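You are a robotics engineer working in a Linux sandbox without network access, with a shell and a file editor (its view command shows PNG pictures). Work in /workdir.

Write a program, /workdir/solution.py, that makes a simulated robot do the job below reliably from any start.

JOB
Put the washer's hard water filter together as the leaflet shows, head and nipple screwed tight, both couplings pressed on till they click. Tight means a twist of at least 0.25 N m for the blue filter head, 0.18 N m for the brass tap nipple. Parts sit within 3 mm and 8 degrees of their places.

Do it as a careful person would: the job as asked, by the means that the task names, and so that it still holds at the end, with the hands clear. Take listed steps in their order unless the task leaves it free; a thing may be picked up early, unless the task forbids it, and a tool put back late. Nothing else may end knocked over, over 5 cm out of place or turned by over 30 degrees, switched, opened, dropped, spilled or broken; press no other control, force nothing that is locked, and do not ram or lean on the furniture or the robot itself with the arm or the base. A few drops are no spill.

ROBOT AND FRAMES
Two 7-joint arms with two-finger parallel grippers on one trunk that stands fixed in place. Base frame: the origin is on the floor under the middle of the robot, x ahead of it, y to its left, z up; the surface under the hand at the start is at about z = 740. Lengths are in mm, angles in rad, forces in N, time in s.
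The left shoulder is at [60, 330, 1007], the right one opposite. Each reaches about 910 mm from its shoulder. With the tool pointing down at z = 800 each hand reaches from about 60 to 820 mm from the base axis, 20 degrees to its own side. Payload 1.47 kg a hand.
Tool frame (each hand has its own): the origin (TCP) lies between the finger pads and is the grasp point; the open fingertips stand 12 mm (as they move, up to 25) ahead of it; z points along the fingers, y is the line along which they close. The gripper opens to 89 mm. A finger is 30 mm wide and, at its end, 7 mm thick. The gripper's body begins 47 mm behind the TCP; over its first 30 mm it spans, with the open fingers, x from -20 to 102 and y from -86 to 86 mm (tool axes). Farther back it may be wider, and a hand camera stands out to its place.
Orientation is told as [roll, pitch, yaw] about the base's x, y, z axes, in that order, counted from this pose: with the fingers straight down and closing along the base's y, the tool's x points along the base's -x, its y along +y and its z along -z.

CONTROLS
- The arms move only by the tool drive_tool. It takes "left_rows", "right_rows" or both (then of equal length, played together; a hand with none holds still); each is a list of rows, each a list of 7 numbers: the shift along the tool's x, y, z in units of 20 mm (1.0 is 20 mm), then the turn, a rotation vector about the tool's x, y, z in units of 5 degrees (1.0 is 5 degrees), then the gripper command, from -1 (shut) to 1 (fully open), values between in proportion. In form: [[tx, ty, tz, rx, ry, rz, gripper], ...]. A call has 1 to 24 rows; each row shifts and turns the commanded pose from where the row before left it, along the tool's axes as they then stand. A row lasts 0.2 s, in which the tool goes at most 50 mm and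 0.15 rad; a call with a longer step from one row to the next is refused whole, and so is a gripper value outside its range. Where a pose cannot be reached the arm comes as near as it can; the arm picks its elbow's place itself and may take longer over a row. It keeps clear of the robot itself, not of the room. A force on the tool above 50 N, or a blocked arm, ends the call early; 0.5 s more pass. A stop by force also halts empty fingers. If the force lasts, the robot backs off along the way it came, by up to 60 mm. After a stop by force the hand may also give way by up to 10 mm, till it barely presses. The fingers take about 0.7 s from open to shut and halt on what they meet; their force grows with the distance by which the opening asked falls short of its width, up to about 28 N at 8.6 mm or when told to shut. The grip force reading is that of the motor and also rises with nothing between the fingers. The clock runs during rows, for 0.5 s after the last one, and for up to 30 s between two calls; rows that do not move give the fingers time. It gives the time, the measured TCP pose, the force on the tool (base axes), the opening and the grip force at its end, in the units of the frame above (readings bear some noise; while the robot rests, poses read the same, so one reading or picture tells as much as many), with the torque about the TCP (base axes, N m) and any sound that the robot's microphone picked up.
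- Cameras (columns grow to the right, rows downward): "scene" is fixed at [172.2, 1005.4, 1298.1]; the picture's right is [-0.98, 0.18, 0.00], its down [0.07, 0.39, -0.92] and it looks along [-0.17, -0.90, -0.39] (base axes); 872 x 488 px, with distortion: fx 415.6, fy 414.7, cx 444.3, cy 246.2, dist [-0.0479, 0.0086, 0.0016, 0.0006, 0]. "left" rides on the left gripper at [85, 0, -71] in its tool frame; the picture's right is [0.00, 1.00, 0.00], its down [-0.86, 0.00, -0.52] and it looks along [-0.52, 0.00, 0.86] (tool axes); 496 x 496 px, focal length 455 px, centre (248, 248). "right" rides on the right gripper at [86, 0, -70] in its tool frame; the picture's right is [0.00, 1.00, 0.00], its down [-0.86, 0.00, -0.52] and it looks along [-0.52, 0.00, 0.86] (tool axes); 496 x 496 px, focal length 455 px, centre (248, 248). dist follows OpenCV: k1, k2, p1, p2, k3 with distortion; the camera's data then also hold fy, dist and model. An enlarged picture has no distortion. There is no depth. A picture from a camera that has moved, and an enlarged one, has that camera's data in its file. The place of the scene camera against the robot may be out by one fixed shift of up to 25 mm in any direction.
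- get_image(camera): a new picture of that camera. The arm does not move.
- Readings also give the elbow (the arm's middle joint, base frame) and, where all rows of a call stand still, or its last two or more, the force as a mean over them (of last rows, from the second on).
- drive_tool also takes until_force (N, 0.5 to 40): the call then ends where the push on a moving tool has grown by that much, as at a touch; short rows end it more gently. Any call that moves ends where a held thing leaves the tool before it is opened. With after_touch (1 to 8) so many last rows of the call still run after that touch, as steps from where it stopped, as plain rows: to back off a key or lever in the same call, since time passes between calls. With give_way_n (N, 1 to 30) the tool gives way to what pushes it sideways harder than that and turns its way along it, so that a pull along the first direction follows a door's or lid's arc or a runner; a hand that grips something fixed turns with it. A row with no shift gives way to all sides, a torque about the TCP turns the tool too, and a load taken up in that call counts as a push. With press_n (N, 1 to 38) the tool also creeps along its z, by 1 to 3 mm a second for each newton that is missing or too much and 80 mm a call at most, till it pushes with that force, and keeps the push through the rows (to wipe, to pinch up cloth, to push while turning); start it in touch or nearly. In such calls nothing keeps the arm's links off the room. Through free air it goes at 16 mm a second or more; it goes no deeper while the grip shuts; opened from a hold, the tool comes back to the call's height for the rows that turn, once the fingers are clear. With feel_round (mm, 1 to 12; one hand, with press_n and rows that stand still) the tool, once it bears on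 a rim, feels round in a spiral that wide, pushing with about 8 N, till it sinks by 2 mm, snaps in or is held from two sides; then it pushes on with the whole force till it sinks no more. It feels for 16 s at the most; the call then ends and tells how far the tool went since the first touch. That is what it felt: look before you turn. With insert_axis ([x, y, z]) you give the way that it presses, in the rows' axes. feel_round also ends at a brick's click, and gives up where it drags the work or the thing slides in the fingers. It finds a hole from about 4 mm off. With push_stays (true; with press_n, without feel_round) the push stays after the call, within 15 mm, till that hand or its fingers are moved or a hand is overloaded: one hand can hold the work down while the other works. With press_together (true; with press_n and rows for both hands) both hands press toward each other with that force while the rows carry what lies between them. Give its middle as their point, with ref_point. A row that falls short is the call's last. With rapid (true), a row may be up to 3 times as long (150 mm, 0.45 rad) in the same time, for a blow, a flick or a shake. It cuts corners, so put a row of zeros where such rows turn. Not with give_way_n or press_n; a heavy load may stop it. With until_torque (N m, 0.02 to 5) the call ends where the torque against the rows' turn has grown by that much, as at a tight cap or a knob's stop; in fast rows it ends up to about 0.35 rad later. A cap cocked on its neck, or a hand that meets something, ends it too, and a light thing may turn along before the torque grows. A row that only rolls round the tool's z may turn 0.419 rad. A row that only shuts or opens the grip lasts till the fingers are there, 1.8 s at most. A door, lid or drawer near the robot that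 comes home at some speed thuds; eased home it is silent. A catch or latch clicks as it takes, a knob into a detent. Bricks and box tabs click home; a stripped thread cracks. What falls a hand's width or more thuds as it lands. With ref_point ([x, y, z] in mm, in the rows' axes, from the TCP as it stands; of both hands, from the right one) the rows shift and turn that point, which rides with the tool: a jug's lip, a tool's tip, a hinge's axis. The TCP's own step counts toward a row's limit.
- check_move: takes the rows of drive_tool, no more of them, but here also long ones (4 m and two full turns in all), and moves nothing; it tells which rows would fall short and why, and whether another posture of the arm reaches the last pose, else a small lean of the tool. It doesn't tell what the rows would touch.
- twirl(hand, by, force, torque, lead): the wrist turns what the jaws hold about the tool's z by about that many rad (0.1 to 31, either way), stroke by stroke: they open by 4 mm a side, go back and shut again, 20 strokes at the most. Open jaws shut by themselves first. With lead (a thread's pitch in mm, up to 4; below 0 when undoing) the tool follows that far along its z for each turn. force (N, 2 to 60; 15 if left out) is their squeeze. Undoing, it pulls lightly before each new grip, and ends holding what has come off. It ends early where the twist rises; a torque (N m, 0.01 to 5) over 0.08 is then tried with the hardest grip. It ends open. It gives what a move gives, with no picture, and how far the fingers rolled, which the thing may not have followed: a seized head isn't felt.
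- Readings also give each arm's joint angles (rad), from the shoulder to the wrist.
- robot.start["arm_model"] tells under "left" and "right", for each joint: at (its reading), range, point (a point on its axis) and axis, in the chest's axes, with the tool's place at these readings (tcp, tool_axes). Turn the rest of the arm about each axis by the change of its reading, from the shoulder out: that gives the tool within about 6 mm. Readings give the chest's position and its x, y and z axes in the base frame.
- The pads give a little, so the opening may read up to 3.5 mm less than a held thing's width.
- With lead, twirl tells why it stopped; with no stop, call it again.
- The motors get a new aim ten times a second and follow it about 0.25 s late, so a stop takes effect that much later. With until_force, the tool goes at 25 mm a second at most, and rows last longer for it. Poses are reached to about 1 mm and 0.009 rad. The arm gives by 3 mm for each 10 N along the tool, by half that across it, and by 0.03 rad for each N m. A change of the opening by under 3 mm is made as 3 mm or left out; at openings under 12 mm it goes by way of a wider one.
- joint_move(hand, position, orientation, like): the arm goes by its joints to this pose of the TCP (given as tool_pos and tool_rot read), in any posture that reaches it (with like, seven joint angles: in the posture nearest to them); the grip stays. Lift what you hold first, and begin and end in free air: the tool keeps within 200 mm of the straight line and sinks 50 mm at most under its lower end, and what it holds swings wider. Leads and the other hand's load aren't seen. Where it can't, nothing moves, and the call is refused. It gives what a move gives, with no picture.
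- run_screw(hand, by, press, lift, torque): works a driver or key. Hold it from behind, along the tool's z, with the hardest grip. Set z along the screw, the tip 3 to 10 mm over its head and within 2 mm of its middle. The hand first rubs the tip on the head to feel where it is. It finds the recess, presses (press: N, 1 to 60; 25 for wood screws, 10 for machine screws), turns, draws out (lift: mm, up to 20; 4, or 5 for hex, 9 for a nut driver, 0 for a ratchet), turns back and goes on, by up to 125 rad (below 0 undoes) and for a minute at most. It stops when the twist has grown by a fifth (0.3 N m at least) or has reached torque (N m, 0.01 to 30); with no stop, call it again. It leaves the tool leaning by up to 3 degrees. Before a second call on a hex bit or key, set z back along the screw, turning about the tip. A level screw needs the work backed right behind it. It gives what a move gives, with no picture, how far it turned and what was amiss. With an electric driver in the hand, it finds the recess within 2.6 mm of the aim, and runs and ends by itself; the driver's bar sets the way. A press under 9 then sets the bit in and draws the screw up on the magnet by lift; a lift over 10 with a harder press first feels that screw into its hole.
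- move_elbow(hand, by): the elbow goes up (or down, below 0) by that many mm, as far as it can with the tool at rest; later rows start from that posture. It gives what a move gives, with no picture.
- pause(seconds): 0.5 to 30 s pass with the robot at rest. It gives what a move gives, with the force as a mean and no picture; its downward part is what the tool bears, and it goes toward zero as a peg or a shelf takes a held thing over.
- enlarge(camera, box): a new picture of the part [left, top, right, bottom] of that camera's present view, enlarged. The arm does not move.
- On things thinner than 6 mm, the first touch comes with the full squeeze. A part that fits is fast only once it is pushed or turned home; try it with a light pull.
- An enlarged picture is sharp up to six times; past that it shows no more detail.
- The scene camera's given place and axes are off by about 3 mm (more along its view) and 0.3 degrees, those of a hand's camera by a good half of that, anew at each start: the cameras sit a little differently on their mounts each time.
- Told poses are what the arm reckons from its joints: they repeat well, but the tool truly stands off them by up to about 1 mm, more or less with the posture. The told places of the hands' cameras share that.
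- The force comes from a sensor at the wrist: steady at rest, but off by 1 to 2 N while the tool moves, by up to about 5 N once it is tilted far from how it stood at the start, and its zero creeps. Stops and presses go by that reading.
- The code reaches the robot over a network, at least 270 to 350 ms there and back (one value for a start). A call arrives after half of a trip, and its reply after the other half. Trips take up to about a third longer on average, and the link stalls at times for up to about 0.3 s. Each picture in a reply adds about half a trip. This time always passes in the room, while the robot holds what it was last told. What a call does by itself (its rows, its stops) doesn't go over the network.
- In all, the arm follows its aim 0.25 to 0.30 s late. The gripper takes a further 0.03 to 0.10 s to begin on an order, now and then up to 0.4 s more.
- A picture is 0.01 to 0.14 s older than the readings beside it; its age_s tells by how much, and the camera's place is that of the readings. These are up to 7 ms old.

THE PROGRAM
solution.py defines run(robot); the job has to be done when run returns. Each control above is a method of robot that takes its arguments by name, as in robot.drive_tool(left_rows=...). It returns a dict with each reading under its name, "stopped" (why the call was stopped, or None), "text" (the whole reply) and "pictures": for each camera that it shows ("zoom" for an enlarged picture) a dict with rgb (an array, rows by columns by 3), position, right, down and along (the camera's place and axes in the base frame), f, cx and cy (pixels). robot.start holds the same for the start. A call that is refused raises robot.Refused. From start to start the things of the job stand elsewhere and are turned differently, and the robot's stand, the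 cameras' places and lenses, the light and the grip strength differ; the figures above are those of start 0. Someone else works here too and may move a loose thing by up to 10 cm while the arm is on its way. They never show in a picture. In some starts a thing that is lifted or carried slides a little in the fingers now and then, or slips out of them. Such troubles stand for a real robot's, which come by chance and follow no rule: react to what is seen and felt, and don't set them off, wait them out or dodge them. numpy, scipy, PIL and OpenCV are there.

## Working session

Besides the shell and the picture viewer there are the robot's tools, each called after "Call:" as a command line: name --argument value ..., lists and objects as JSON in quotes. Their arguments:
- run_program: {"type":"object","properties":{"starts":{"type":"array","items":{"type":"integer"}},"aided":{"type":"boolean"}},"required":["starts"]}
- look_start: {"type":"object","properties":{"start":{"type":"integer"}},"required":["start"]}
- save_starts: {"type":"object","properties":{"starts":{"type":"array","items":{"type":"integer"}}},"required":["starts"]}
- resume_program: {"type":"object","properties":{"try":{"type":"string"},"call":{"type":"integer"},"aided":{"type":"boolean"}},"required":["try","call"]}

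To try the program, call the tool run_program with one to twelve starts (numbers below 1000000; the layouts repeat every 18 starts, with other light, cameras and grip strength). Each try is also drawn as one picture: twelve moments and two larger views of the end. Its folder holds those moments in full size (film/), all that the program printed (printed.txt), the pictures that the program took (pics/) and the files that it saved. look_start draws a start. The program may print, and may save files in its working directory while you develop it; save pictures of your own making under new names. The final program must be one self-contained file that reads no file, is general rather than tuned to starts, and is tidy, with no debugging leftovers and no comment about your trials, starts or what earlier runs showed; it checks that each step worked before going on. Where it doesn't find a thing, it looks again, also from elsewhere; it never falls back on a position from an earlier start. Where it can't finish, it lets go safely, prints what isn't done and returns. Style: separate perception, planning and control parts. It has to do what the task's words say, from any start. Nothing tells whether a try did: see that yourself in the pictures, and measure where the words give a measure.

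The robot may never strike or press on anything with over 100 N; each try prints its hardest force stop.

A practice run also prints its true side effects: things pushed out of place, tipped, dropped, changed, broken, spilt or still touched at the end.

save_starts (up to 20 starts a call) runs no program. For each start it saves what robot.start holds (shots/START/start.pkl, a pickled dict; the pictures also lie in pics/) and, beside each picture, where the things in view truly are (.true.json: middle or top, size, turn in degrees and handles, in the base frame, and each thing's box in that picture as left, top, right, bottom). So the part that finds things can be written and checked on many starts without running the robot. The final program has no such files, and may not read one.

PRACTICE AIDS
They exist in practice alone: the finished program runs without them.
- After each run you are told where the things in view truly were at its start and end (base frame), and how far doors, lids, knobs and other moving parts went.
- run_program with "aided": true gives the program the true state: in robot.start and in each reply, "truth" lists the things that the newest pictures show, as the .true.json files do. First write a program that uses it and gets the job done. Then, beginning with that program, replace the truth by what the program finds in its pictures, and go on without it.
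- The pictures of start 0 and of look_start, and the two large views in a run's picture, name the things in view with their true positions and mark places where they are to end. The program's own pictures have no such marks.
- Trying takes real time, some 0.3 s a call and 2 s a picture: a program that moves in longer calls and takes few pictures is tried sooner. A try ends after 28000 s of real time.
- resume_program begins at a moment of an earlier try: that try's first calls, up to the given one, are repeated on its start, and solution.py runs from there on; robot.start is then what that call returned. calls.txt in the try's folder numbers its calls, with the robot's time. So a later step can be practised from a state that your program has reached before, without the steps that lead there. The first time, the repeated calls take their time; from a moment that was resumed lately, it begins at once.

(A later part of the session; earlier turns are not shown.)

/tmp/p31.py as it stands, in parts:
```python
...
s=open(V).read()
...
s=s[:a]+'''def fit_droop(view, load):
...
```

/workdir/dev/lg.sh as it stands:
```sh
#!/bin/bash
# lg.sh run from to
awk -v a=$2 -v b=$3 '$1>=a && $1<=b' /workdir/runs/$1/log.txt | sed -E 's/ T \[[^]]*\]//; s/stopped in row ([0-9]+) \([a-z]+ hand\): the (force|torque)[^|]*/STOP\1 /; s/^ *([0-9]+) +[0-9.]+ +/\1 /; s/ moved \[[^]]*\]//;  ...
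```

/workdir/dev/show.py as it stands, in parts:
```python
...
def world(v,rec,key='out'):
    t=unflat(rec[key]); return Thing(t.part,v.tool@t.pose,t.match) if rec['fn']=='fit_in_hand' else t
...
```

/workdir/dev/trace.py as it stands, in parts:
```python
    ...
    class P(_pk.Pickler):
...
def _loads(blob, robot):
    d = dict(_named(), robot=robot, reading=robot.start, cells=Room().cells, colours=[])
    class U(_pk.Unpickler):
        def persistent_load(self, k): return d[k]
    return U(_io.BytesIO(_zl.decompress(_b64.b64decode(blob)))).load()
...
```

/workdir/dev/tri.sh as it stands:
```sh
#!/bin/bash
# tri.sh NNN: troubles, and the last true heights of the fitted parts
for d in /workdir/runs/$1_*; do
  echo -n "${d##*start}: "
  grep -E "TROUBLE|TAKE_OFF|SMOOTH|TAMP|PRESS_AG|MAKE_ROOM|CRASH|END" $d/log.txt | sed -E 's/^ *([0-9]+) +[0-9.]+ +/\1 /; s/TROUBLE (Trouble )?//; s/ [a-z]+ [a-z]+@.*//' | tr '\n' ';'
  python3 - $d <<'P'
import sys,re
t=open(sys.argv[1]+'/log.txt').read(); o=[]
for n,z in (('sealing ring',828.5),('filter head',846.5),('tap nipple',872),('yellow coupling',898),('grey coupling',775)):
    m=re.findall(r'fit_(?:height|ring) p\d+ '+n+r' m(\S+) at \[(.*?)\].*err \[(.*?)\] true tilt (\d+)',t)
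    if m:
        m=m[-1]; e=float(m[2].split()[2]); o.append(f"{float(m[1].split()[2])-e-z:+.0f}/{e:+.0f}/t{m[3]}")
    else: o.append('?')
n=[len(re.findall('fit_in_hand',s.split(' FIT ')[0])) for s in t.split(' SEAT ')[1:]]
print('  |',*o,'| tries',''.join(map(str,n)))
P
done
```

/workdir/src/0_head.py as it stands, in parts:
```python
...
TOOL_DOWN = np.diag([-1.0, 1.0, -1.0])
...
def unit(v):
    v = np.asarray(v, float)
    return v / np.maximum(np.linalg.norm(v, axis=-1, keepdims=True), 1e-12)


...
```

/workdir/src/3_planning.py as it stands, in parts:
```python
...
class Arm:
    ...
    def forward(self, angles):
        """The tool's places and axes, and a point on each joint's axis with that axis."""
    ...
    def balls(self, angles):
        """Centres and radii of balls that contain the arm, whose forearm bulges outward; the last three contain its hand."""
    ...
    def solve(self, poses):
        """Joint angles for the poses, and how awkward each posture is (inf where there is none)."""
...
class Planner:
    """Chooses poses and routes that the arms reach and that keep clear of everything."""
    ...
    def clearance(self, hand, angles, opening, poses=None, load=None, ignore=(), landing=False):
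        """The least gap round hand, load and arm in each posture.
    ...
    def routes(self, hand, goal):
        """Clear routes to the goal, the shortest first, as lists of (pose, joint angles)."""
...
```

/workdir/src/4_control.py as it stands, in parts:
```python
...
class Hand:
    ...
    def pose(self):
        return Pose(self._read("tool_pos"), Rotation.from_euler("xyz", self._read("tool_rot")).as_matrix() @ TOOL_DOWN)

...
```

Call:
run_program --starts '[224,225,226,227,228,229,230,231,232,233,234,235]' --aided true

```text
start 224: the program ran to its end; ended at 926 s after 389 calls; force stops 0; side effects: none; picture: runs/040_start224/film.png
truly, at the start (base frame, mm): clear filter bowl middle [521.0, -107.0, 791.0], turned -37.0 degrees; steel strainer middle [558.0, 8.0, 746.0], turned 129.0 degrees; white pleated cartridge middle [495.0, 92.0, 758.0], turned 153.0 degrees; green divider middle [734.0, -261.0, 746.0], turned -144.0 degrees; orange descaler cartridge middle [668.0, -148.0, 753.0], turned 153.0 degrees; black sealing ring middle [622.0, 102.0, 755.0], turned -98.0 degrees; red screen washer middle [744.0, -356.0, 747.0], turned -15.0 degrees; blue filter head middle [631.0, -274.0, 755.0], turned 87.0 degrees; brass tap nipple middle [756.0, -174.0, 754.0], turned -119.0 degrees; yellow hose coupling middle [738.0, -93.0, 752.0], turned 1.0 degrees; grey hose coupling middle [506.0, -295.0, 752.0], turned -115.0 degrees; wooden ring rest middle [622.0, 102.0, 746.0], turned -98.0 degrees
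truly, at the end (base frame, mm): clear filter bowl middle [504.0, -103.0, 791.0], turned 77.0 degrees; steel strainer middle [500.0, -122.0, 758.0], turned 125.0 degrees; white pleated cartridge middle [499.0, -122.0, 782.0], turned 156.0 degrees; green divider middle [500.0, -122.0, 806.0], turned -139.0 degrees; orange descaler cartridge middle [499.0, -122.0, 825.0], turned 152.0 degrees; black sealing ring middle [499.0, -123.0, 828.0], turned -119.0 degrees; blue filter head middle [500.0, -123.0, 846.0], turned 80.0 degrees; yellow hose coupling middle [500.0, -123.0, 898.0], turned 76.0 degrees; grey hose coupling middle [513.0, -68.0, 775.0], turned -179.0 degrees
The filter is put together.

start 225: the program ran to its end; ended at 948 s after 404 calls; force stops 0; side effects: none; picture: runs/040_start225/film.png
truly, at the start (base frame, mm): clear filter bowl middle [474.0, -361.0, 791.0], turned 57.0 degrees; steel strainer middle [448.0, 104.0, 746.0], turned 106.0 degrees; white pleated cartridge middle [400.0, -25.0, 758.0], turned 108.0 degrees; green divider middle [521.0, -232.0, 746.0], turned -121.0 degrees; orange descaler cartridge middle [585.0, 201.0, 753.0], turned -41.0 degrees; black sealing ring middle [607.0, 67.0, 755.0], turned -74.0 degrees; red screen washer middle [454.0, 17.0, 747.0], turned -67.0 degrees; blue filter head middle [615.0, -146.0, 755.0], turned 11.0 degrees; brass tap nipple middle [543.0, -75.0, 754.0], turned 125.0 degrees; yellow hose coupling middle [407.0, -156.0, 752.0], turned 172.0 degrees; grey hose coupling middle [527.0, -170.0, 752.0], turned -109.0 degrees; wooden ring rest middle [607.0, 67.0, 746.0], turned -74.0 degrees; leaflet middle [792.0, 27.0, 873.0], turned -90.0 degrees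; white guide roller middle [590.0, 420.0, 748.0], turned -90.0 degrees
truly, at the end (base frame, mm): clear filter bowl middle [385.0, 197.0, 791.0], turned 77.0 degrees; steel strainer middle [382.0, 178.0, 758.0], turned 104.0 degrees; white pleated cartridge middle [381.0, 177.0, 782.0], turned 111.0 degrees; green divider middle [381.0, 177.0, 806.0], turned -105.0 degrees; orange descaler cartridge middle [381.0, 178.0, 825.0], turned -38.0 degrees; black sealing ring middle [381.0, 178.0, 828.0], turned -71.0 degrees; red screen washer middle [381.0, 177.0, 857.0], turned -67.0 degrees; blue filter head middle [381.0, 178.0, 846.0], turned 3.0 degrees; brass tap nipple middle [381.0, 178.0, 872.0], turned 81.0 degrees; yellow hose coupling middle [381.0, 178.0, 898.0], turned 148.0 degrees; grey hose coupling middle [393.0, 232.0, 775.0], turned 123.0 degrees
Trying again: the filter bowl has slipped.
Trying again: the yellow coupling has slipped.
The filter is put together.

start 226: the program ran to its end; ended at 972 s after 434 calls; force stops 0; side effects: none; picture: runs/040_start226/film.png
truly, at the start (base frame, mm): clear filter bowl middle [637.0, 179.0, 791.0], turned 166.0 degrees; steel strainer middle [435.0, 157.0, 746.0], turned -30.0 degrees; white pleated cartridge middle [536.0, -108.0, 758.0], turned 129.0 degrees; green divider middle [412.0, -23.0, 746.0], turned 111.0 degrees; orange descaler cartridge middle [494.0, -12.0, 753.0], turned 57.0 degrees; black sealing ring middle [635.0, -16.0, 755.0], turned -104.0 degrees; red screen washer middle [463.0, 73.0, 747.0], turned -126.0 degrees; blue filter head middle [623.0, -174.0, 755.0], turned -144.0 degrees; brass tap nipple middle [459.0, -261.0, 754.0],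 turned 17.0 degrees; yellow hose coupling middle [588.0, -357.0, 752.0], turned -156.0 degrees; grey hose coupling middle [575.0, -436.0, 752.0], turned -103.0 degrees; wooden ring rest middle [635.0, -16.0, 746.0], turned -104.0 degrees
truly, at the end (base frame, mm): clear filter bowl middle [430.0, -129.0, 791.0], turned 53.0 degrees; steel strainer middle [418.0, -145.0, 758.0], turned -38.0 degrees; white pleated cartridge middle [417.0, -144.0, 782.0], turned 126.0 degrees; green divider middle [418.0, -144.0, 806.0], turned 109.0 degrees; orange descaler cartridge middle [418.0, -144.0, 825.0], turned 53.0 degrees; black sealing ring middle [418.0, -145.0, 828.0], turned -111.0 degrees; red screen washer middle [417.0, -145.0, 857.0], turned -134.0 degrees; blue filter head middle [418.0, -145.0, 846.0], turned -165.0 degrees; brass tap nipple middle [418.0, -145.0, 872.0], turned 68.0 degrees; yellow hose coupling middle [418.0, -145.0, 898.0], turned 115.0 degrees; grey hose coupling middle [452.0, -100.0, 775.0], turned 93.0 degrees
The filter is put together.

start 227: the program ran to its end; ended at 922 s after 399 calls; force stops 0; side effects: none; picture: runs/040_start227/film.png
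truly, at the start (base frame, mm): clear filter bowl middle [349.0, -226.0, 791.0], turned 73.0 degrees; steel strainer middle [267.0, -239.0, 746.0], turned -102.0 degrees; white pleated cartridge middle [553.0, -189.0, 758.0], turned 146.0 degrees; green divider middle [369.0, -92.0, 746.0], turned -137.0 degrees; orange descaler cartridge middle [469.0, -84.0, 753.0], turned -88.0 degrees; black sealing ring middle [569.0, -9.0, 755.0], turned -90.0 degrees; red screen washer middle [353.0, -395.0, 747.0], turned -34.0 degrees; blue filter head middle [555.0, -413.0, 755.0], turned -121.0 degrees; brass tap nipple middle [412.0, -336.0, 754.0], turned 72.0 degrees; yellow hose coupling middle [436.0, -194.0, 752.0], turned 163.0 degrees; grey hose coupling middle [282.0, -346.0, 752.0], turned 144.0 degrees; wooden ring rest middle [569.0, -9.0, 746.0], turned -90.0 degrees
truly, at the end (base frame, mm): clear filter bowl middle [445.0, 54.0, 791.0], turned 73.0 degrees; steel strainer middle [439.0, 35.0, 758.0], turned -52.0 degrees; white pleated cartridge middle [439.0, 35.0, 782.0], turned 161.0 degrees; green divider middle [439.0, 35.0, 806.0], turned -132.0 degrees; orange descaler cartridge middle [439.0, 35.0, 825.0], turned -87.0 degrees; black sealing ring middle [439.0, 35.0, 828.0], turned -88.0 degrees; blue filter head middle [439.0, 35.0, 846.0], turned -137.0 degrees; brass tap nipple middle [439.0, 35.0, 872.0], turned 78.0 degrees; yellow hose coupling middle [439.0, 35.0, 898.0], turned 133.0 degrees; grey hose coupling middle [455.0, 89.0, 775.0], turned 117.0 degrees; white guide roller middle [540.0, 470.0, 748.0], turned -90.0 degrees; white guide roller middle [540.0, 420.0, 748.0], turned -90.0 degrees
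Trying again: no clear way for the right hand.
The filter is put together.

start 228: the program ran to its end; ended at 898 s after 382 calls; force stops 0; side effects: none; picture: runs/040_start228/film.png
truly, at the start (base frame, mm): clear filter bowl middle [508.0, -300.0, 791.0], turned 99.0 degrees; steel strainer middle [556.0, 55.0, 746.0], turned -25.0 degrees; white pleated cartridge middle [455.0, 23.0, 758.0], turned 173.0 degrees; green divider middle [439.0, -47.0, 746.0], turned -24.0 degrees; orange descaler cartridge middle [659.0, -246.0, 753.0], turned 178.0 degrees; black sealing ring middle [558.0, -86.0, 755.0], turned -94.0 degrees; red screen washer middle [376.0, -409.0, 747.0], turned -71.0 degrees; blue filter head middle [488.0, -448.0, 755.0], turned -47.0 degrees; brass tap nipple middle [609.0, -510.0, 754.0], turned 134.0 degrees; yellow hose coupling middle [519.0, -174.0, 752.0], turned 111.0 degrees; grey hose coupling middle [433.0, -114.0, 752.0], turned -65.0 degrees; wooden ring rest middle [558.0, -86.0, 746.0], turned -94.0 degrees; leaflet middle [810.0, -171.0, 873.0], turned -90.0 degrees
truly, at the end (base frame, mm): clear filter bowl middle [447.0, 159.0, 791.0], turned 76.0 degrees; steel strainer middle [441.0, 140.0, 758.0], turned -18.0 degrees; white pleated cartridge middle [441.0, 139.0, 782.0], turned 171.0 degrees; green divider middle [442.0, 139.0, 806.0], turned -19.0 degrees; orange descaler cartridge middle [442.0, 139.0, 825.0], turned 178.0 degrees; black sealing ring middle [442.0, 139.0, 828.0], turned -93.0 degrees; blue filter head middle [442.0, 139.0, 846.0], turned -55.0 degrees; brass tap nipple middle [442.0, 139.0, 872.0], turned 48.0 degrees; yellow hose coupling middle [442.0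, 139.0, 898.0], turned -59.0 degrees; grey hose coupling middle [456.0, 194.0, 775.0], turned -56.0 degrees
The filter is put together.

start 229: the program ran to its end; ended at 1226 s after 566 calls; force stops 0; side effects: none; picture: runs/040_start229/film.png
truly, at the start (base frame, mm): clear filter bowl middle [562.0, -154.0, 791.0], turned 52.0 degrees; steel strainer middle [626.0, 74.0, 746.0], turned 143.0 degrees; white pleated cartridge middle [524.0, 90.0, 758.0], turned -138.0 degrees; green divider middle [354.0, 16.0, 746.0], turned 86.0 degrees; orange descaler cartridge middle [349.0, -229.0, 753.0], turned 37.0 degrees; black sealing ring middle [554.0, -28.0, 755.0], turned -115.0 degrees; red screen washer middle [564.0, -266.0, 747.0], turned 65.0 degrees; blue filter head middle [396.0, -52.0, 755.0], turned -176.0 degrees; brass tap nipple middle [480.0, -402.0, 754.0], turned 15.0 degrees; yellow hose coupling middle [685.0, -410.0, 752.0], turned 24.0 degrees; grey hose coupling middle [580.0, -359.0, 752.0], turned -119.0 degrees; wooden ring rest middle [554.0, -28.0, 746.0], turned -115.0 degrees; leaflet middle [797.0, -148.0, 873.0], turned -87.0 degrees
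truly, at the end (base frame, mm): clear filter bowl middle [411.0, 134.0, 791.0], turned 73.0 degrees; steel strainer middle [405.0, 115.0, 758.0], turned 148.0 degrees; white pleated cartridge middle [406.0, 116.0, 782.0], turned -141.0 degrees; green divider middle [406.0, 115.0, 806.0], turned 90.0 degrees; orange descaler cartridge middle [405.0, 116.0, 825.0], turned 30.0 degrees; black sealing ring middle [406.0, 115.0, 828.0], turned -111.0 degrees; blue filter head middle [405.0, 115.0, 846.0], turned 173.0 degrees; brass tap nipple middle [405.0, 115.0, 872.0], turned 77.0 degrees; yellow hose coupling middle [405.0, 115.0, 898.0], turned -36.0 degrees; grey hose coupling middle [422.0, 169.0, 775.0], turned -93.0 degrees
Trying again: the green divider has slipped.
Trying again: the grey coupling has slipped.
Trying again: no clear way for the left hand.
The filter is put together.

start 230: the program ran to its end; ended at 1043 s after 469 calls; force stops 0; side effects: none; picture: runs/040_start230/film.png
truly, at the start (base frame, mm): clear filter bowl middle [363.0, -96.0, 791.0], turned -15.0 degrees; steel strainer middle [439.0, -242.0, 746.0], turned -74.0 degrees; white pleated cartridge middle [355.0, -5.0, 758.0], turned 7.0 degrees; green divider middle [508.0, -163.0, 746.0], turned -20.0 degrees; orange descaler cartridge middle [482.0, -54.0, 753.0], turned -169.0 degrees; black sealing ring middle [630.0, 86.0, 755.0], turned -117.0 degrees; red screen washer middle [581.0, -204.0, 747.0], turned -148.0 degrees; blue filter head middle [627.0, -280.0, 755.0], turned -86.0 degrees; brass tap nipple middle [608.0, -106.0, 754.0], turned -15.0 degrees; yellow hose coupling middle [335.0, -396.0, 752.0], turned -118.0 degrees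; grey hose coupling middle [370.0, -199.0, 752.0], turned 150.0 degrees; wooden ring rest middle [630.0, 86.0, 746.0], turned -117.0 degrees
truly, at the end (base frame, mm): clear filter bowl middle [444.0, 95.0, 791.0], turned 76.0 degrees; steel strainer middle [439.0, 76.0, 758.0], turned -63.0 degrees; white pleated cartridge middle [440.0, 76.0, 782.0], turned 5.0 degrees; green divider middle [440.0, 76.0, 806.0], turned -12.0 degrees; orange descaler cartridge middle [440.0, 76.0, 825.0], turned -168.0 degrees; black sealing ring middle [440.0, 75.0, 828.0], turned -107.0 degrees; blue filter head middle [440.0, 75.0, 846.0], turned -96.0 degrees; brass tap nipple middle [440.0, 75.0, 872.0], turned -56.0 degrees; yellow hose coupling middle [440.0, 75.0, 898.0], turned -73.0 degrees; grey hose coupling middle [453.0, 130.0, 775.0], turned 32.0 degrees; wooden ring rest middle [629.0, 87.0, 746.0], turned -115.0 degrees; white guide roller middle [590.0, 420.0, 748.0], turned -90.0 degrees
Trying again: no clear way for the right hand.
Trying again: no clear way for the right hand.
Trying again: no clear way for the right hand.
Trying again: no clear way for the right hand.
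Trying again: no clear way for the right hand.
Trying again: no clear way for the right hand.
Trying again: no clear way for the right hand.
While clearing up: no clear way for the right hand.
The filter is put together.

start 231: the program ran to its end; ended at 975 s after 431 calls; force stops 0; side effects: none; picture: runs/040_start231/film.png
truly, at the start (base frame, mm): clear filter bowl middle [563.0, -153.0, 791.0], turned 83.0 degrees; steel strainer middle [388.0, -145.0, 746.0], turned 91.0 degrees; white pleated cartridge middle [531.0, 224.0, 758.0], turned 39.0 degrees; green divider middle [407.0, -210.0, 746.0], turned -133.0 degrees; orange descaler cartridge middle [652.0, -81.0, 753.0], turned -39.0 degrees; black sealing ring middle [646.0, 10.0, 755.0], turned -61.0 degrees; red screen washer middle [510.0, -366.0, 747.0], turned 88.0 degrees; blue filter head middle [425.0, -47.0, 755.0], turned -168.0 degrees; brass tap nipple middle [640.0, -240.0, 754.0], turned -24.0 degrees; yellow hose coupling middle [506.0, -305.0, 752.0], turned -113.0 degrees; grey hose coupling middle [645.0, -316.0, 752.0], turned -40.0 degrees; wooden ring rest middle [646.0, 10.0, 746.0], turned -61.0 degrees
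truly, at the end (base frame, mm): clear filter bowl middle [469.0, 100.0, 791.0], turned 74.0 degrees; steel strainer middle [463.0, 81.0, 758.0], turned 88.0 degrees; white pleated cartridge middle [464.0, 81.0, 782.0], turned 44.0 degrees; green divider middle [464.0, 81.0, 806.0], turned -136.0 degrees; orange descaler cartridge middle [464.0, 80.0, 825.0], turned -44.0 degrees; black sealing ring middle [464.0, 80.0, 828.0], turned -58.0 degrees; blue filter head middle [464.0, 81.0, 846.0], turned -176.0 degrees; brass tap nipple middle [464.0, 81.0, 872.0], turned -56.0 degrees; yellow hose coupling middle [464.0, 81.0, 898.0], turned -45.0 degrees; grey hose coupling middle [479.0, 135.0, 775.0], turned -15.0 degrees
The filter is put together.

start 232: the program ran to its end; ended at 1136 s after 535 calls; force stops 0; side effects: none; picture: runs/040_start232/film.png
truly, at the start (base frame, mm): clear filter bowl middle [569.0, -373.0, 791.0], turned -110.0 degrees; steel strainer middle [374.0, -199.0, 746.0], turned 130.0 degrees; white pleated cartridge middle [378.0, 74.0, 758.0], turned -22.0 degrees; green divider middle [295.0, -79.0, 746.0], turned -161.0 degrees; orange descaler cartridge middle [486.0, -158.0, 753.0], turned -66.0 degrees; black sealing ring middle [480.0, 33.0, 755.0], turned -94.0 degrees; red screen washer middle [356.0, -317.0, 747.0], turned -84.0 degrees; blue filter head middle [421.0, -69.0, 755.0], turned 68.0 degrees; yellow hose coupling middle [440.0, -272.0, 752.0], turned -65.0 degrees; grey hose coupling middle [528.0, -52.0, 752.0], turned -144.0 degrees; wooden ring rest middle [480.0, 33.0, 746.0], turned -94.0 degrees
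truly, at the end (base frame, mm): clear filter bowl middle [346.0, 201.0, 791.0], turned 75.0 degrees; steel strainer middle [341.0, 182.0, 758.0], turned 77.0 degrees; white pleated cartridge middle [342.0, 182.0, 782.0], turned -25.0 degrees; green divider middle [342.0, 182.0, 806.0], turned -155.0 degrees; orange descaler cartridge middle [342.0, 182.0, 825.0], turned -70.0 degrees; black sealing ring middle [342.0, 182.0, 828.0], turned -106.0 degrees; blue filter head middle [341.0, 182.0, 846.0], turned 60.0 degrees; brass tap nipple middle [341.0, 182.0, 872.0], turned 138.0 degrees; yellow hose coupling middle [341.0, 182.0, 898.0], turned -43.0 degrees; grey hose coupling middle [355.0, 236.0, 775.0], turned -30.0 degrees; white guide roller middle [540.0, 420.0, 748.0], turned -90.0 degrees
Trying again: the filter bowl has slipped.
Trying again: no clear way for the right hand.
Trying again: the yellow coupling does not go into its seat.
The filter is put together.

start 233: the program ran to its end; ended at 917 s after 400 calls; force stops 0; side effects: none; picture: runs/040_start233/film.png
truly, at the start (base frame, mm): clear filter bowl middle [402.0, -53.0, 791.0], turned -22.0 degrees; steel strainer middle [407.0, -204.0, 746.0], turned -70.0 degrees; white pleated cartridge middle [397.0, 179.0, 758.0], turned 128.0 degrees; green divider middle [495.0, 106.0, 746.0], turned 16.0 degrees; orange descaler cartridge middle [634.0, -99.0, 753.0], turned -28.0 degrees; black sealing ring middle [583.0, 34.0, 755.0], turned -98.0 degrees; red screen washer middle [604.0, -272.0, 747.0], turned -65.0 degrees; blue filter head middle [527.0, -403.0, 755.0], turned 49.0 degrees; brass tap nipple middle [476.0, -263.0, 754.0], turned -26.0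 degrees; yellow hose coupling middle [557.0, -186.0, 752.0], turned 151.0 degrees; grey hose coupling middle [556.0, -114.0, 752.0], turned -76.0 degrees; wooden ring rest middle [583.0, 34.0, 746.0], turned -98.0 degrees; leaflet middle [780.0, -45.0, 873.0], turned -88.0 degrees
truly, at the end (base frame, mm): clear filter bowl middle [453.0, -25.0, 791.0], turned 76.0 degrees; steel strainer middle [448.0, -44.0, 758.0], turned -48.0 degrees; white pleated cartridge middle [448.0, -44.0, 782.0], turned 132.0 degrees; green divider middle [448.0, -44.0, 806.0], turned 16.0 degrees; orange descaler cartridge middle [448.0, -44.0, 825.0], turned -30.0 degrees; black sealing ring middle [448.0, -44.0, 828.0], turned -103.0 degrees; blue filter head middle [448.0, -44.0, 846.0], turned 42.0 degrees; yellow hose coupling middle [448.0, -44.0, 898.0], turned 91.0 degrees; grey hose coupling middle [461.0, 10.0, 775.0], turned 150.0 degrees
The filter is put together.

start 234: the program ran to its end; ended at 977 s after 420 calls; force stops 0; side effects: none; picture: runs/040_start234/film.png
truly, at the start (base frame, mm): clear filter bowl middle [519.0, -184.0, 791.0], turned 158.0 degrees; steel strainer middle [378.0, -144.0, 746.0], turned 96.0 degrees; white pleated cartridge middle [436.0, -304.0, 758.0], turned -18.0 degrees; green divider middle [726.0, 39.0, 746.0], turned 150.0 degrees; orange descaler cartridge middle [394.0, 39.0, 753.0], turned -152.0 degrees; black sealing ring middle [543.0, -73.0, 755.0], turned -83.0 degrees; red screen washer middle [549.0, -495.0, 747.0], turned 160.0 degrees; blue filter head middle [634.0, -202.0, 755.0], turned -14.0 degrees; brass tap nipple middle [356.0, -380.0, 754.0], turned 145.0 degrees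; yellow hose coupling middle [373.0, -299.0, 752.0], turned -140.0 degrees; grey hose coupling middle [439.0, -394.0, 752.0], turned -134.0 degrees; wooden ring rest middle [543.0, -73.0, 746.0], turned -83.0 degrees
truly, at the end (base frame, mm): clear filter bowl middle [510.0, 72.0, 791.0], turned 77.0 degrees; steel strainer middle [505.0, 52.0, 758.0], turned 104.0 degrees; white pleated cartridge middle [505.0, 52.0, 782.0], turned -16.0 degrees; green divider middle [505.0, 53.0, 806.0], turned 153.0 degrees; orange descaler cartridge middle [506.0, 53.0, 825.0], turned -151.0 degrees; black sealing ring middle [505.0, 52.0, 828.0], turned -84.0 degrees; blue filter head middle [505.0, 53.0, 846.0], turned -22.0 degrees; brass tap nipple middle [505.0, 53.0, 872.0], turned -43.0 degrees; yellow hose coupling middle [505.0, 53.0, 898.0], turned 106.0 degrees; grey hose coupling middle [518.0, 107.0, 775.0], turned -73.0 degrees
Trying again: the tap nipple has slipped.
The filter is put together.

start 235: the program ran to its end; ended at 964 s after 428 calls; force stops 0; side effects: none; picture: runs/040_start235/film.png
truly, at the start (base frame, mm): clear filter bowl middle [410.0, -29.0, 791.0], turned 119.0 degrees; steel strainer middle [657.0, -140.0, 746.0], turned -144.0 degrees; white pleated cartridge middle [466.0, 210.0, 758.0], turned -83.0 degrees; green divider middle [405.0, -309.0, 746.0], turned -61.0 degrees; orange descaler cartridge middle [448.0, 105.0, 753.0], turned 14.0 degrees; black sealing ring middle [554.0, 54.0, 755.0], turned -90.0 degrees; red screen washer middle [561.0, -92.0, 747.0], turned -81.0 degrees; blue filter head middle [521.0, -156.0, 755.0], turned -173.0 degrees; brass tap nipple middle [390.0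, -167.0, 754.0], turned -122.0 degrees; yellow hose coupling middle [489.0, -326.0, 752.0], turned -106.0 degrees; grey hose coupling middle [615.0, -241.0, 752.0], turned -144.0 degrees; wooden ring rest middle [554.0, 54.0, 746.0], turned -90.0 degrees; white guide roller middle [590.0, 420.0, 748.0], turned -90.0 degrees
truly, at the end (base frame, mm): clear filter bowl middle [432.0, -17.0, 791.0], turned 75.0 degrees; steel strainer middle [426.0, -36.0, 758.0], turned -155.0 degrees; white pleated cartridge middle [427.0, -36.0, 782.0], turned -87.0 degrees; green divider middle [427.0, -36.0, 806.0], turned -64.0 degrees; orange descaler cartridge middle [427.0, -36.0, 825.0], turned 13.0 degrees; black sealing ring middle [427.0, -37.0, 828.0], turned -89.0 degrees; red screen washer middle [427.0, -36.0, 857.0], turned -81.0 degrees; blue filter head middle [427.0, -36.0, 846.0], turned 180.0 degrees; brass tap nipple middle [427.0, -36.0, 872.0], turned -73.0 degrees; grey hose coupling middle [441.0, 18.0, 775.0], turned 180.0 degrees
The filter is put together.
```

```bash
cd /workdir; dev/tri.sh 040; W=190 dev/lg.sh 040_start230 0 9999 | grep -n -B14 -A3 -m1 "TROUBLE NoWay" | cut -c1-160
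```

```text
224: 388 END 10 cpu 66;  | -0/-0/t0 -0/-1/t0 +0/+0/t0 +0/+0/t0 +0/+1/t0 | tries 1111111111
225: 36 the filter bowl has slipped;323 the yellow coupling has slipped;404 END 10 cpu 71;  | -0/+1/t0 -0/-0/t0 +0/+0/t0 +0/+0/t0 +0/+1/t0 | tries 1111111111
226: 392 Replan ;430 END 10 cpu 69;  | -0/-0/t0 -0/-1/t0 +0/-0/t0 +0/-1/t0 +0/-0/t0 | tries 1111111131
227: 313 NoWay no clear way for the right hand;392 END 10 cpu 68;  | -0/+0/t0 -0/-0/t0 +0/-0/t0 +0/-0/t0 +0/+0/t0 | tries 1111111111
228: 378 END 10 cpu 69;  | -0/-0/t0 -0/-1/t0 +0/-0/t0 +0/-0/t0 +0/-0/t0 | tries 1111111111
229: 110 the green divider has slipped;482 the grey coupling has slipped;503 Replan ;503 MAKE_ROOM grey coupling;513 NoWay no clear way for the left hand;553 END 10 cpu 79;  | -0/-1/t0 -0/-0/t0 +0/-1/t0 +0/-1/t0 +0/+0/t0 | tries 110111110131
230: 194 NoWay no clear way for the right hand;198 NoWay no clear way for the right hand;202 NoWay no clear way for the right hand;206 NoWay no clear way for the right hand;210 NoWay no clear way for the right hand;214 NoWay no clear way for the right hand;218 NoWay no clear way for the right hand;461 END 10 cpu 77;  | -0/-0/t0 -0/-0/t0 +0/-0/t0 +0/-1/t0 +0/+1/t0 | tries 1111111112
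231: 421 END 10 cpu 68;  | -0/+1/t0 -0/-1/t0 +0/-0/t0 +0/-0/t0 +0/+1/t0 | tries 1111112111
232: 39 the filter bowl has slipped;186 NoWay no clear way for the right hand;446 the yellow coupling does not go into its seat;525 END 10 cpu 73;  | -0/+1/t0 -0/-0/t0 +0/+0/t0 +0/+0/t0 +0/+1/t0 | tries 111111111012
233: 168 SMOOTH_DOWN sealing ring;397 END 10 cpu 66;  | -0/+0/t0 -0/+0/t0 +0/+0/t0 +0/+0/t0 +0/+2/t0 | tries 1111111112
234: 261 the tap nipple has slipped;417 END 10 cpu 72;  | -0/-0/t0 -0/-0/t0 +0/-0/t0 +0/-1/t0 +0/+2/t0 | tries 1111111111
235: 344 Replan ;422 END 10 cpu 68;  | -0/-1/t0 -0/-1/t0 +0/-0/t0 +0/-1/t0 +0/+1/t1 | tries 1111114111
215-185 R rows6 g44 f6 [441.3, 76.2, 873.5] h152 l0 F [0.0, 0.3, -0.5] o 54.8 
216-186 R rows1 g44 [440.1, 76.1, 873.2] h152 l0 F [0.2, 0.3, -0.4] o 54.8 
217-187 R rows7 g44 f3.5 [440.2, 76.4, 866.3] h152 l0 F [-0.1, 0.7, -0.3] o 54.8 stopped in row 7 (
218-188 R rows1 g67 [440.2, 76.4, 866.3] h152 l0 F [0.0, 0.5, -0.2] o 66.7 
219-189 R rows7 g67 [440.0, 75.7, 941.3] h152 l0 F [0.2, 0.2, -0.5] o 66.7 
220-189 INSPECT filter head
221-190 R rows1 g89 [440.0, 75.9, 941.3] h152 l0 F [0.1, 0.1, -0.4] o 88.8 
222-191 R joint [333.5, 81.3, 940.7] h177 l24 dq0.16 F [0.5, 1.1, 0.4] o 88.8 
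223-192 recheck p62 filter bowl m0.69 at [440.8 76.2 791. ] tilt 0.0 h77 err [ 1.6 -0.4 0. ] true tilt 0 yaw 76.0
224-193 fit_height p63 filter head m0.77 at [440.9 76.6 855. ] tilt 0.1 h77 err [ 0.9 -0.4 -0. ] true tilt 0
225-193 STATION_BOWL
226-193 SCREW filter head
227-193 STEADY_BOWL
228-194 L rows1 g78 [260.0, 529.7, 1080.4] h-50 l0 F [0.0, -0.2, 0.0] o 77.5 
229:194 TROUBLE NoWay no clear way for the right hand
230-194 MAKE_SAFE
231-195 R rows6 g89 f15 [311.7, 83.4, 991.6] h177 l24 F [0.2, 1.0, 0.4] o 88.8 
232-195 FIT filter head
```

```bash
cd /workdir; W=190 dev/lg.sh 040_start230 195 236 | cut -c1-150 | grep -v "fit_\|recheck\|STATION\|SCREW\|STEADY\| FIT\|MAKE_SAFE\|INSPECT"; echo ....; W=190 dev/lg.sh 040_start230 455 999 | cut -c1-150; echo; W=190 dev/lg.sh 040_start232 182 196 | cut -c1-150 | grep -v "fit_\|recheck"; sed -n '/def clearance(self, hand/,/def ranked/p' src/3_planning.py | tail -32
```

```text
195 R rows6 g89 f15 [311.7, 83.4, 991.6] h177 l24 F [0.2, 1.0, 0.4] o 88.8 
196 R joint [376.7, 161.2, 940.7] h127 l24 dq0.01 F [0.1, 1.9, 0.1] o 88.8 
198 TROUBLE NoWay no clear way for the right hand
199 R rows6 g89 f15 [362.9, 179.3, 992.1] h127 l24 F [0.2, 1.6, 0.1] o 88.8 
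200 R joint [351.3, 134.6, 940.9] h147 l24 dq0.06 F [0.2, 1.4, 0.3] o 88.8 
202 TROUBLE NoWay no clear way for the right hand
203 R rows6 g89 f15 [332.8, 147.1, 991.0] h147 l24 F [0.5, 1.4, 0.2] o 88.8 
204 R joint [334.7, 81.5, 941.3] h177 l24 dq0.09 F [0.4, 0.9, 0.4] o 88.8 
206 TROUBLE NoWay no clear way for the right hand
207 R rows6 g89 f15 [312.1, 82.9, 991.7] h177 l24 F [0.3, 1.3, 0.3] o 88.8 
208 R joint [376.5, 162.1, 941.1] h127 l24 dq0.02 F [0.1, 2.1, 0.1] o 88.8 
210 TROUBLE NoWay no clear way for the right hand
211 R rows6 g89 f15 [362.8, 179.0, 991.3] h127 l24 F [-0.1, 1.8, 0.2] o 88.8 
212 R joint [351.5, 134.3, 941.1] h147 l24 dq0.04 F [0.5, 1.5, 0.8] o 88.8 
214 TROUBLE NoWay no clear way for the right hand
215 R rows6 g89 f15 [333.3, 146.4, 991.3] h146 l24 F [0.2, 1.4, 0.4] o 88.8 
216 R joint [334.8, 81.5, 941.5] h177 l24 dq0.07 F [0.0, 1.2, 0.8] o 88.8 
218 TROUBLE NoWay no clear way for the right hand
219 R rows6 g89 f15 [312.3, 83.1, 991.9] h177 l24 F [0.1, 1.1, 0.4] o 88.8 
220 R joint [377.7, 162.0, 940.7] h127 l24 dq0.02 F [0.1, 1.8, 0.3] o 88.8 
223 R joint [377.9, 162.5, 1049.7] h127 l24 dq0.02 F [0.3, 1.9, 0.3] o 88.8 
224 R joint [299.4, -365.4, 1059.7] h80 l0 dq0.02 F [-0.2, 0.2, 0.0] o 88.8 
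225 R joint [279.9, -365.3, 1080.2] h80 l0 dq0.03 F [-0.3, 0.4, -0.2] o 88.8 
226 L joint [463.9, 173.7, 827.9] h77 l37 dq0.04 F [-0.2, -0.2, -0.1] o 77.5 
228 L rows1 g78 [460.4, 165.8, 816.0] h77 l37 F [0.1, -0.6, -0.1] o 77.5 
229 L rows10 g78 f5 [452.5, 129.2, 767.3] h77 l37 F [0.0, 0.1, -0.3] o 77.5 
230 L rows1 g47 [452.5, 130.5, 767.5] h77 l37 F [0.1, -0.1, -0.3] o 58.1 
231 R rows1 g67 [280.1, -365.3, 1079.9] h80 l0 F [-0.1, 0.1, -0.1] o 66.7 
232 R joint [300.1, -364.7, 1059.4] h80 l0 dq0.02 F [-0.3, 0.5, -0.3] o 66.7 
233 R joint [440.1, 75.8, 939.8] h45 l0 dq0.04 F [0.0, 0.6, -0.3] o 66.7 
235 R rows1 g67 [439.5, 75.6, 924.7] h45 l0 F [-0.2, 0.4, -0.1] o 66.7 
236 R rows10 g67 f5 [439.4, 75.5, 864.6] h45 l0 F [-0.1, 0.3, 0.1] o 66.7 
....
455 R rows1 g11 [454.2, 133.9, 796.5] h77 l12 F [-0.6, 2.3, -1.0] o 22.4 
456 R rows1 g34 [454.4, 133.7, 797.7] h77 l12 F [-0.5, 1.6, -0.2] o 34.0 
457 R rows7 g34 [457.7, 149.1, 870.8] h77 l12 F [0.0, 1.2, -0.3] o 34.3 
457 INSPECT grey coupling
458 R rows1 g89 [457.8, 148.9, 870.8] h77 l12 F [-0.4, 1.3, -0.2] o 88.8 
459 R joint [340.1, 108.6, 906.6] h176 l24 dq0.07 F [-0.1, 1.5, 0.6] o 88.8 
460 recheck p120 filter bowl m0.57 at [439.7 75.3 791. ] tilt 0.0 h77 err [ 0.6 -0.3 0. ] true tilt 0 yaw 76.0
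461 fit_height p121 grey coupling m0.54 at [453. 129.6 775.8] tilt 1.2 h76 err [-0. -0.4 0.8] true tilt 0
461 END 10 cpu 77

182 R rows1 g89 [357.0, 181.3, 942.1] h90 l4 F [0.5, 0.3, -0.3] o 88.9 
182 REFUSED joint_move right [250.6 242.1 933.1] [ 0. -23.8 -34.8] [ 1.4 0.6 0. 1.3 -0.4 1.4 -1. ] it found no way there; nothing moved
183 R joint [357.2, 181.7, 984.7] h90 l4 dq0.07 F [0.4, 0.2, 0.0] o 88.9 
183 REFUSED joint_move right [250.6 242.1 933.1] [ 0. -23.8 -34.8] [ 1.4 0.6 0. 1.3 -0.4 1.4 -1. ] it found no way there; nothing moved
184 R joint [347.3, 164.3, 984.8] h90 l4 dq0.07 F [0.6, 0.4, -0.6] o 88.9 
184 REFUSED joint_move right [250.6 242.1 933.1] [ 0. -23.8 -34.8] [ 1.4 0.6 0. 1.3 -0.4 1.4 -1. ] it found no way there; nothing moved
184 REFUSED joint_move right [243.2 219.9 985. ] [ 0. -23.8 -34.8] [ 1.4 0.5 0. 1.3 -0.4 1.5 -1.1] it found no way there; nothing moved
185 R joint [356.6, 181.5, 1049.6] h90 l4 dq0.08 F [0.2, 0.5, -0.4] o 88.9 
185 REFUSED joint_move right [250.6 242.1 933.1] [ 0. -23.8 -34.8] [ 1.4 0.6 0. 1.3 -0.4 1.4 -1. ] it found no way there; nothing moved
186 R joint [332.6, 139.7, 1050.1] h90 l4 dq0.00 F [0.0, 0.9, 0.2] o 88.9 
186 REFUSED joint_move right [250.6 242.1 933.1] [ 0. -23.8 -34.8] [ 1.4 0.6 0. 1.3 -0.4 1.4 -1. ] it found no way there; nothing moved
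186 TROUBLE NoWay no clear way for the right hand
186 MAKE_SAFE
186 FIT sealing ring
186 INSPECT sealing ring
187 R joint [233.6, 162.4, 932.7] h-170 l24 dq0.07 F [0.6, 0.5, -0.3] o 88.9 
189 FIT filter head
189 STATION_BOWL
189 TAKE left filter head cost 1.6
190 L rows1 g73 [260.1, 530.0, 1080.3] h-50 l0 F [-0.2, -0.1, -0.7] o 72.8 
191 R joint [430.2, -200.1, 1059.8] h80 l0 dq0.00 F [0.2, 0.5, 0.2] o 88.9 
192 R joint [280.7, -364.1, 1080.4] h80 l0 dq0.04 F [0.3, 0.3, -0.3] o 88.9 
193 L joint [417.5, -66.5, 841.1] h-135 l0 dq0.04 F [0.3, -0.3, -1.1] o 72.8 
195 L rows1 g73 [421.6, -67.2, 826.0] h-135 l0 F [-0.3, 0.0, -0.5] o 72.8 
196 L rows10 g73 f5 [421.1, -68.2, 766.1] h-135 l0 F [0.2, 0.1, -0.4] o 72.8 
        for x, y, radius, top in self.world.posts(ignore):
            low = points[:, lowest < top + 40]
            beside, above = np.hypot(low[..., 0] - x, low[..., 1] - y) - radius, low[..., 2] - top
            gaps.append(np.where((beside > 0) & (above > 0), np.hypot(beside, above), np.maximum(beside, above)))
            beside, above = np.hypot(centres[..., 0] - x, centres[..., 1] - y), np.maximum(centres[..., 2] - top, 0)
            gaps.append(np.hypot(beside, above) - radii - radius)
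        return np.min([gap.min(1, initial=np.inf) for gap in gaps], 0)

    def rate(self, hand, poses, opening, least=3.0, **surroundings):
        """How awkward each pose is for the hand: inf where it is out of reach or has too little room."""
        angles, costs = hand.arm.solve(poses)
        places, frames = np.array([pose.p for pose in poses]), np.array([pose.R for pose in poses])
        costs += 6 * ramp(-hand.arm.side * places[:, 1], 180, 380)
        for end in (pose for its_hand, pose in self.dead_ends if its_hand is hand):
            costs += 25 * ((np.linalg.norm(places - end.p, axis=1) < 40) & (np.sum(frames * end.R, (1, 2)) > 2.6))
        some = np.flatnonzero(np.isfinite(costs))
        if len(some):
            gaps = self.clearance(hand, angles[some], opening, [poses[i] for i in some], **surroundings)
            costs[some] += np.where(gaps < least, np.inf, 12 * np.exp(-np.maximum(gaps, 0) / 11))
        return costs

    def rate_landings(self, hand, poses, opening, ignore=(), load=None):
        """As `rate`, for poses to which the hand comes along its fingers."""
        costs = self.rate(hand, poses, opening, ignore=ignore, load=load, landing=True)
        for distance, least in ((STANDOFF / 2, 3.0), (STANDOFF, 8.0)):
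            some = np.flatnonzero(np.isfinite(costs))
            if len(some):
                standoffs = [backed_off(poses[i], distance) for i in some]
                costs[some] += 0.3 * self.rate(hand, standoffs, opening, least, ignore=ignore)
        return costs

    def ranked(self, grasps):
```

```bash
cd /workdir; cat dev/fake.py | head -80; cut -d' ' -f1,2 runs/040_start230/ckpt.txt | tr '\n' ' '; grep -n "^ *19[12]\b" runs/040_start230/calls.txt | cut -c1-300
```

```text
"""kinematic dry run of the job's planning, with true places in place of pictures"""
import pickle,sys,json,glob,time
for f in sorted(glob.glob('/workdir/src/[0-5]_*.py')): exec(compile(open(f).read(),f,'exec'))
np.set_printoptions(precision=0,suppress=True,linewidth=200)
TN={'steel strainer':STRAINER,'white pleated cartridge':WHITE_CARTRIDGE,'green divider':DIVIDER,'orange descaler cartridge':ORANGE_CARTRIDGE,'black sealing ring':RING,'blue filter head':HEAD,'red screen washer':WASHER,'brass tap nipple':NIPPLE,'yellow hose coupling':YELLOW_COUPLING,'grey hose coupling':GREY_COUPLING,'clear filter bowl':BOWL}
ROOMS=pickle.load(open('/workdir/dev/rooms.pkl','rb'))
def truth(l):
    T={}
    for f in glob.glob(f'/workdir/shots/{l}/pics/*.true.json'):
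        for t in json.load(open(f))['things']: T[t['name']]=t
    for d in glob.glob('/workdir/runs/016_*'):
        if int(d[-2:])%18==l:
            for t in json.load(open(d+'/truth.json')): T.update(t)
    return T
class Fake:
    class Refused(Exception): pass
    def __init__(s,l):
        s.start=pickle.load(open(f'/workdir/shots/{l}/start.pkl','rb')); s.r=dict(s.start); s.n=0
    def put(s,side,pose,q):
        s.r=dict(s.r); s.r[side+'_tool_pos']=pose.p; s.r[side+'_tool_rot']=Rotation.from_matrix(pose.R@TOOL_DOWN).as_euler('xyz'); s.r[side+'_joint angles']=q; s.r['stopped']=None; s.r['text']='click'; return s.r
    def joint_move(s,hand,position,orientation,like):
        s.n+=1; return s.put(hand,Pose(np.array(position),Rotation.from_euler('xyz',orientation).as_matrix()@TOOL_DOWN),like)
    def pause(s,**k): return s.r
    def twirl(s,**k): s.r=dict(s.r,text='rose to the torque'); return s.r
    def drive_tool(s,**k):
        side='left' if 'left_rows' in k else 'right'; h=s.hands[side=='right']; p=h.aim
        for r in k[side+'_rows']:
            assert np.linalg.norm(r[:3])*20<=50 and np.linalg.norm(r[3:6])*5*DEG<=.15
            p=p@Pose(np.array(r[:3])*20,turn(np.array(r[3:6])*5*DEG))
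        q,c=h.arm.solve([p])
        if not np.isfinite(c[0]): print('   unreachable row',side,p.p)
        w=(r[6]+1)*44.5; o=s.r[side+'_opening']; s.put(side,p,q[0])
        s.r[side+'_opening']=max(w,s.w.get(side,0)) if w<o else w
        if 'until_torque' in k: s.r['stopped']='torque'
        return s.r
def dry(l,seed,verbose=False,jitter=0):
    rng=np.random.default_rng(seed); rob=Fake(l); job=Job(rob); rob.hands=job.planner.hands; rob.w={}; W=job.world; notes=[]
    def survey():
        for x,y,h in Scout.SURVEY: job.scout._view_from(np.array([x,y,TABLE]),560,66*DEG,h*DEG)
        for n,t in truth(l).items():
            if n in TN:
                p=TN[n]; c=np.array(t['centre'])
                W.things[p]=resting(p,c-20*level(t['yaw']*DEG),t['yaw']*DEG,0) if p is BOWL else resting(p,c,rng.uniform(-np.pi,np.pi)*(t['tilt']>30),t['tilt']*DEG,753. if p is RING else TABLE)
        P=np.array([t.middle for t in W.things.values()]); r=W.room
        r.near,r.wall,r.back,r.clutter=ROOMS.get(l,(P[:,0].min()-45,P[:,1].min()-70,r.back*0+P[:,0].max()+55,[]))
        for p in list(W.things):
            if jitter and p is not RING and rng.random()<jitter:
                for _ in range(50):
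                    d=level(rng.uniform(0,7))*rng.uniform(30,100); t=W.things[p]
                    if W.room_at((t.middle+d)[None],[p])[0]>(70 if p is BOWL else 40) and min(level_distance(t.middle+d,h.arm.shoulder) for h in rob.hands)<700: W.things[p]=replace(t,pose=t.pose.shifted(d)); break
    job.scout.survey=survey
    Hand.view=lambda *a,**k:None
    job.scout.search=lambda p:True; globals()['paint_share']=lambda *a:0.; globals()['shows_paint']=globals()['shows_ribs']=lambda *a:True
    job.scout.confirm=lambda h,p:W.things[p]
    job.scout.sight_landmark=lambda h,p=None:(None,W.landmark(p))
    job.scout.sight_load=lambda h:None
    globals()['fit_height']=lambda v,t,lo,hi:replace(W.seat(t.part,W.fitted[t.part]),match=1.); globals()['fit_ring']=lambda v,t:replace(t,match=1.)
    Lens.calibrate=lambda s,x:setattr(s,'calibrated',True)
    co=getattr(Hand,'_co',Hand.close_on); Hand._co=co
    def close_on(s,w): rob.w[s.side]=w; return co(s,w)
    Hand.close_on=close_on
    tk=job.worker.take
    def take(g):
        t=W.things[g.load.part]; notes.append(f"{g.load.part.name.split()[0][:4] if g.load.part not in(HEAD,BOWL) else g.load.part.name[7:]}:{g.hand.side[0]}{angle_between(-g.pose.z,UP)/DEG:.0f}/{g.cost:.0f}"); tk(g)
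    job.worker.take=take
    job.TRIES=2; t0=time.time()
    import io,contextlib
    o=io.StringIO()
    with contextlib.redirect_stdout(o): job.run()
    b=W.things[BOWL]
    print(l,'OK ' if len(job.done)==10 else 'FAIL',f'{time.time()-t0:.0f}s jm{rob.n} st{b.pose.p[:2]}{b.heading/DEG:.0f}',' '.join(notes),'' if o.getvalue().startswith('The filter') else '\n   '+o.getvalue().replace('\n',' | '),flush=True)
    return job
if __name__=='__main__':
    for l in eval(sys.argv[1]):
        if all(n in truth(l) for n in TN): dry(l,int(sys.argv[2]) if len(sys.argv)>2 else 0,jitter=float(sys.argv[3]) if len(sys.argv)>3 else 0)
        else: print(l,'missing',[n for n in TN if n not in truth(l)])
30 fit 61 seat 75 fit 93 seat 108 fit 115 seat 129 fit 136 seat 151 fit 158 seat 172 fit 180 seat 193 screw 195 fit 198 screw 199 fit 202 screw 203 fit 206 screw 207 fit 210 screw 211 fit 214 screw 215 fit 218 screw 219 fit 222 screw 253 fit 261 seat 274 fit 311 seat 324 screw 352 fit 387 seat 402 fit 434 seat 191:191 351.6 s joint_move
192:192 351.9 s enlarge
```

```bash
cd /workdir; cat > dev/ck.py <<'E'
"""load a checkpoint offline: job = load(run, call)"""
import pickle,glob,os,sys
os.chdir('/tmp')
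for f in sorted(glob.glob('/workdir/src/[0-5]_*.py')): exec(compile(open(f).read(),f,'exec'))
exec(open('/workdir/dev/trace.py').read())
def load(run,call):
    blob=[l.split()[2] for l in open(f'/workdir/runs/{run}/ckpt.txt') if int(l.split()[0])==call][0]
    class Rob: start={}
    job=_loads(blob,Rob); r=Rob.start
    for h in job.planner.hands:
        r[h.side+'_tool_pos']=h.aim.p; r[h.side+'_tool_rot']=Rotation.from_matrix(h.aim.R@TOOL_DOWN).as_euler('xyz'); r[h.side+'_joint angles']=h.arm.solve([h.aim])[0][0]; r[h.side+'_opening']=h.asked
    return job
E
cat > /tmp/d1.py <<'E'
exec(open('/workdir/dev/ck.py').read())
job=load('040_start230',193); P=job.planner; h=P.hands[1]; r=job.world.room
np.set_printoptions(precision=2)
print(r.near,r.wall,h.pose.p,h.joints,h.arm.parked)
f=Planner._leg_is_clear
def g(self,hand,s,e):
    angles=np.linspace(s,e,8+int(12*np.abs(e-s).max())); places,frames=hand.arm.forward(angles)[:2]
    astray=np.linalg.norm(np.cross(places-places[0],unit(places[-1]-places[0])),axis=1).max()
    gaps=self.clearance(hand,angles,hand.opening); ok=f(self,hand,s,e)
    c,rad=hand.arm.balls(angles); w=4*(r.clearance(c[:,:-3])-rad[:-3]).min(1)
    print(ok,places[0].round(),places[-1].round(),s[6].round(1),e[6].round(1),'astray',round(astray),'gaps',gaps[[0,-1]].round(),gaps.min().round(),gaps.argmin(),len(gaps),'wall',w[[0,-1]].round(),w.min().round()); return ok
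Planner._leg_is_clear=g
print(len(list(islice(P.routes(h,h.arm.parking),3))))
E
python3 /tmp/d1.py | head -70
```

```text
277.5 -487.5 [333.68  81.72 940.92] [ 1.12  0.01  0.    2.18 -0.52  0.85 -1.64] [[-0.16 -0.88  0.    2.41 -0.    1.61 -1.55]]
False [334.  82. 941.] [ 280. -365. 1080.] -1.6 -1.6 astray 111 gaps [150.  62.] -44.0 13 23 wall [440. 148.] -44.0
True [ 300. -365. 1060.] [ 280. -365. 1080.] -1.5 -1.6 astray 0 gaps [62. 62.] 62.0 4 9 wall [144. 148.] 144.0
False [334.  82. 941.] [ 300. -365. 1060.] -1.6 -1.5 astray 102 gaps [150.  62.] -32.0 13 23 wall [440. 144.] -32.0
False [334.  82. 985.] [ 280. -365. 1080.] -1.7 -1.6 astray 103 gaps [155.  62.] -53.0 13 23 wall [389. 148.] -53.0
False [ 334.   82. 1050.] [ 280. -365. 1080.] -1.8 -1.6 astray 96 gaps [158.  62.] -62.0 12 23 wall [348. 148.] -62.0
False [ 430. -200. 1060.] [ 280. -365. 1080.] -1.1 -1.6 astray 23 gaps [48. 62.] 19.0 4 15 wall [ 48. 148.] 19.0
True [334.  82. 941.] [334.  82. 985.] -1.6 -1.7 astray 1 gaps [150. 155.] 150.0 0 9 wall [440. 389.] 389.0
False [334.  82. 985.] [ 300. -365. 1060.] -1.7 -1.5 astray 96 gaps [155.  62.] -42.0 13 23 wall [389. 144.] -42.0
True [334.  82. 941.] [ 334.   82. 1050.] -1.6 -1.8 astray 4 gaps [150. 158.] 150.0 0 11 wall [440. 348.] 348.0
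False [ 334.   82. 1050.] [ 300. -365. 1060.] -1.8 -1.5 astray 90 gaps [158.  62.] -51.0 13 23 wall [348. 144.] -51.0
False [ 450.   -0. 1060.] [ 280. -365. 1080.] -2.4 -1.6 astray 70 gaps [278.  62.] 17.0 10 19 wall [364. 148.] 17.0
False [ 430. -200. 1060.] [ 280. -365. 1080.] -2.8 -1.6 astray 23 gaps [48. 62.] 19.0 6 22 wall [ 48. 148.] 19.0
False [ 450.   -0. 1060.] [ 280. -365. 1080.] -0.7 -1.6 astray 70 gaps [278.  62.] 17.0 10 19 wall [364. 148.] 17.0
True [ 300. -365. 1060.] [ 280. -365. 1080.] -0.4 -1.6 astray 0 gaps [34. 62.] 34.0 0 21 wall [144. 148.] 144.0
False [334.  82. 941.] [ 300. -365. 1060.] -1.6 -0.4 astray 102 gaps [150.  34.] -32.0 13 23 wall [440. 144.] -32.0
False [334.  82. 985.] [ 300. -365. 1060.] -1.7 -0.4 astray 96 gaps [155.  34.] -42.0 13 23 wall [389. 144.] -42.0
False [ 430. -200. 1060.] [ 280. -365. 1080.] 0.0 -1.6 astray 23 gaps [48. 62.] 19.0 7 27 wall [ 48. 148.] 19.0
False [ 334.   82. 1050.] [ 300. -365. 1060.] -1.8 -0.4 astray 90 gaps [158.  34.] -50.0 13 24 wall [348. 144.] -50.0
False [ 450.    0. 1060.] [ 280. -365. 1080.] 0.4 -1.6 astray 70 gaps [278.  62.] 16.0 17 31 wall [364. 148.] 16.0
0<string>:100: DeprecationWarning: Pickle, copy, and deepcopy support will be removed from itertools in Python 3.14.
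```

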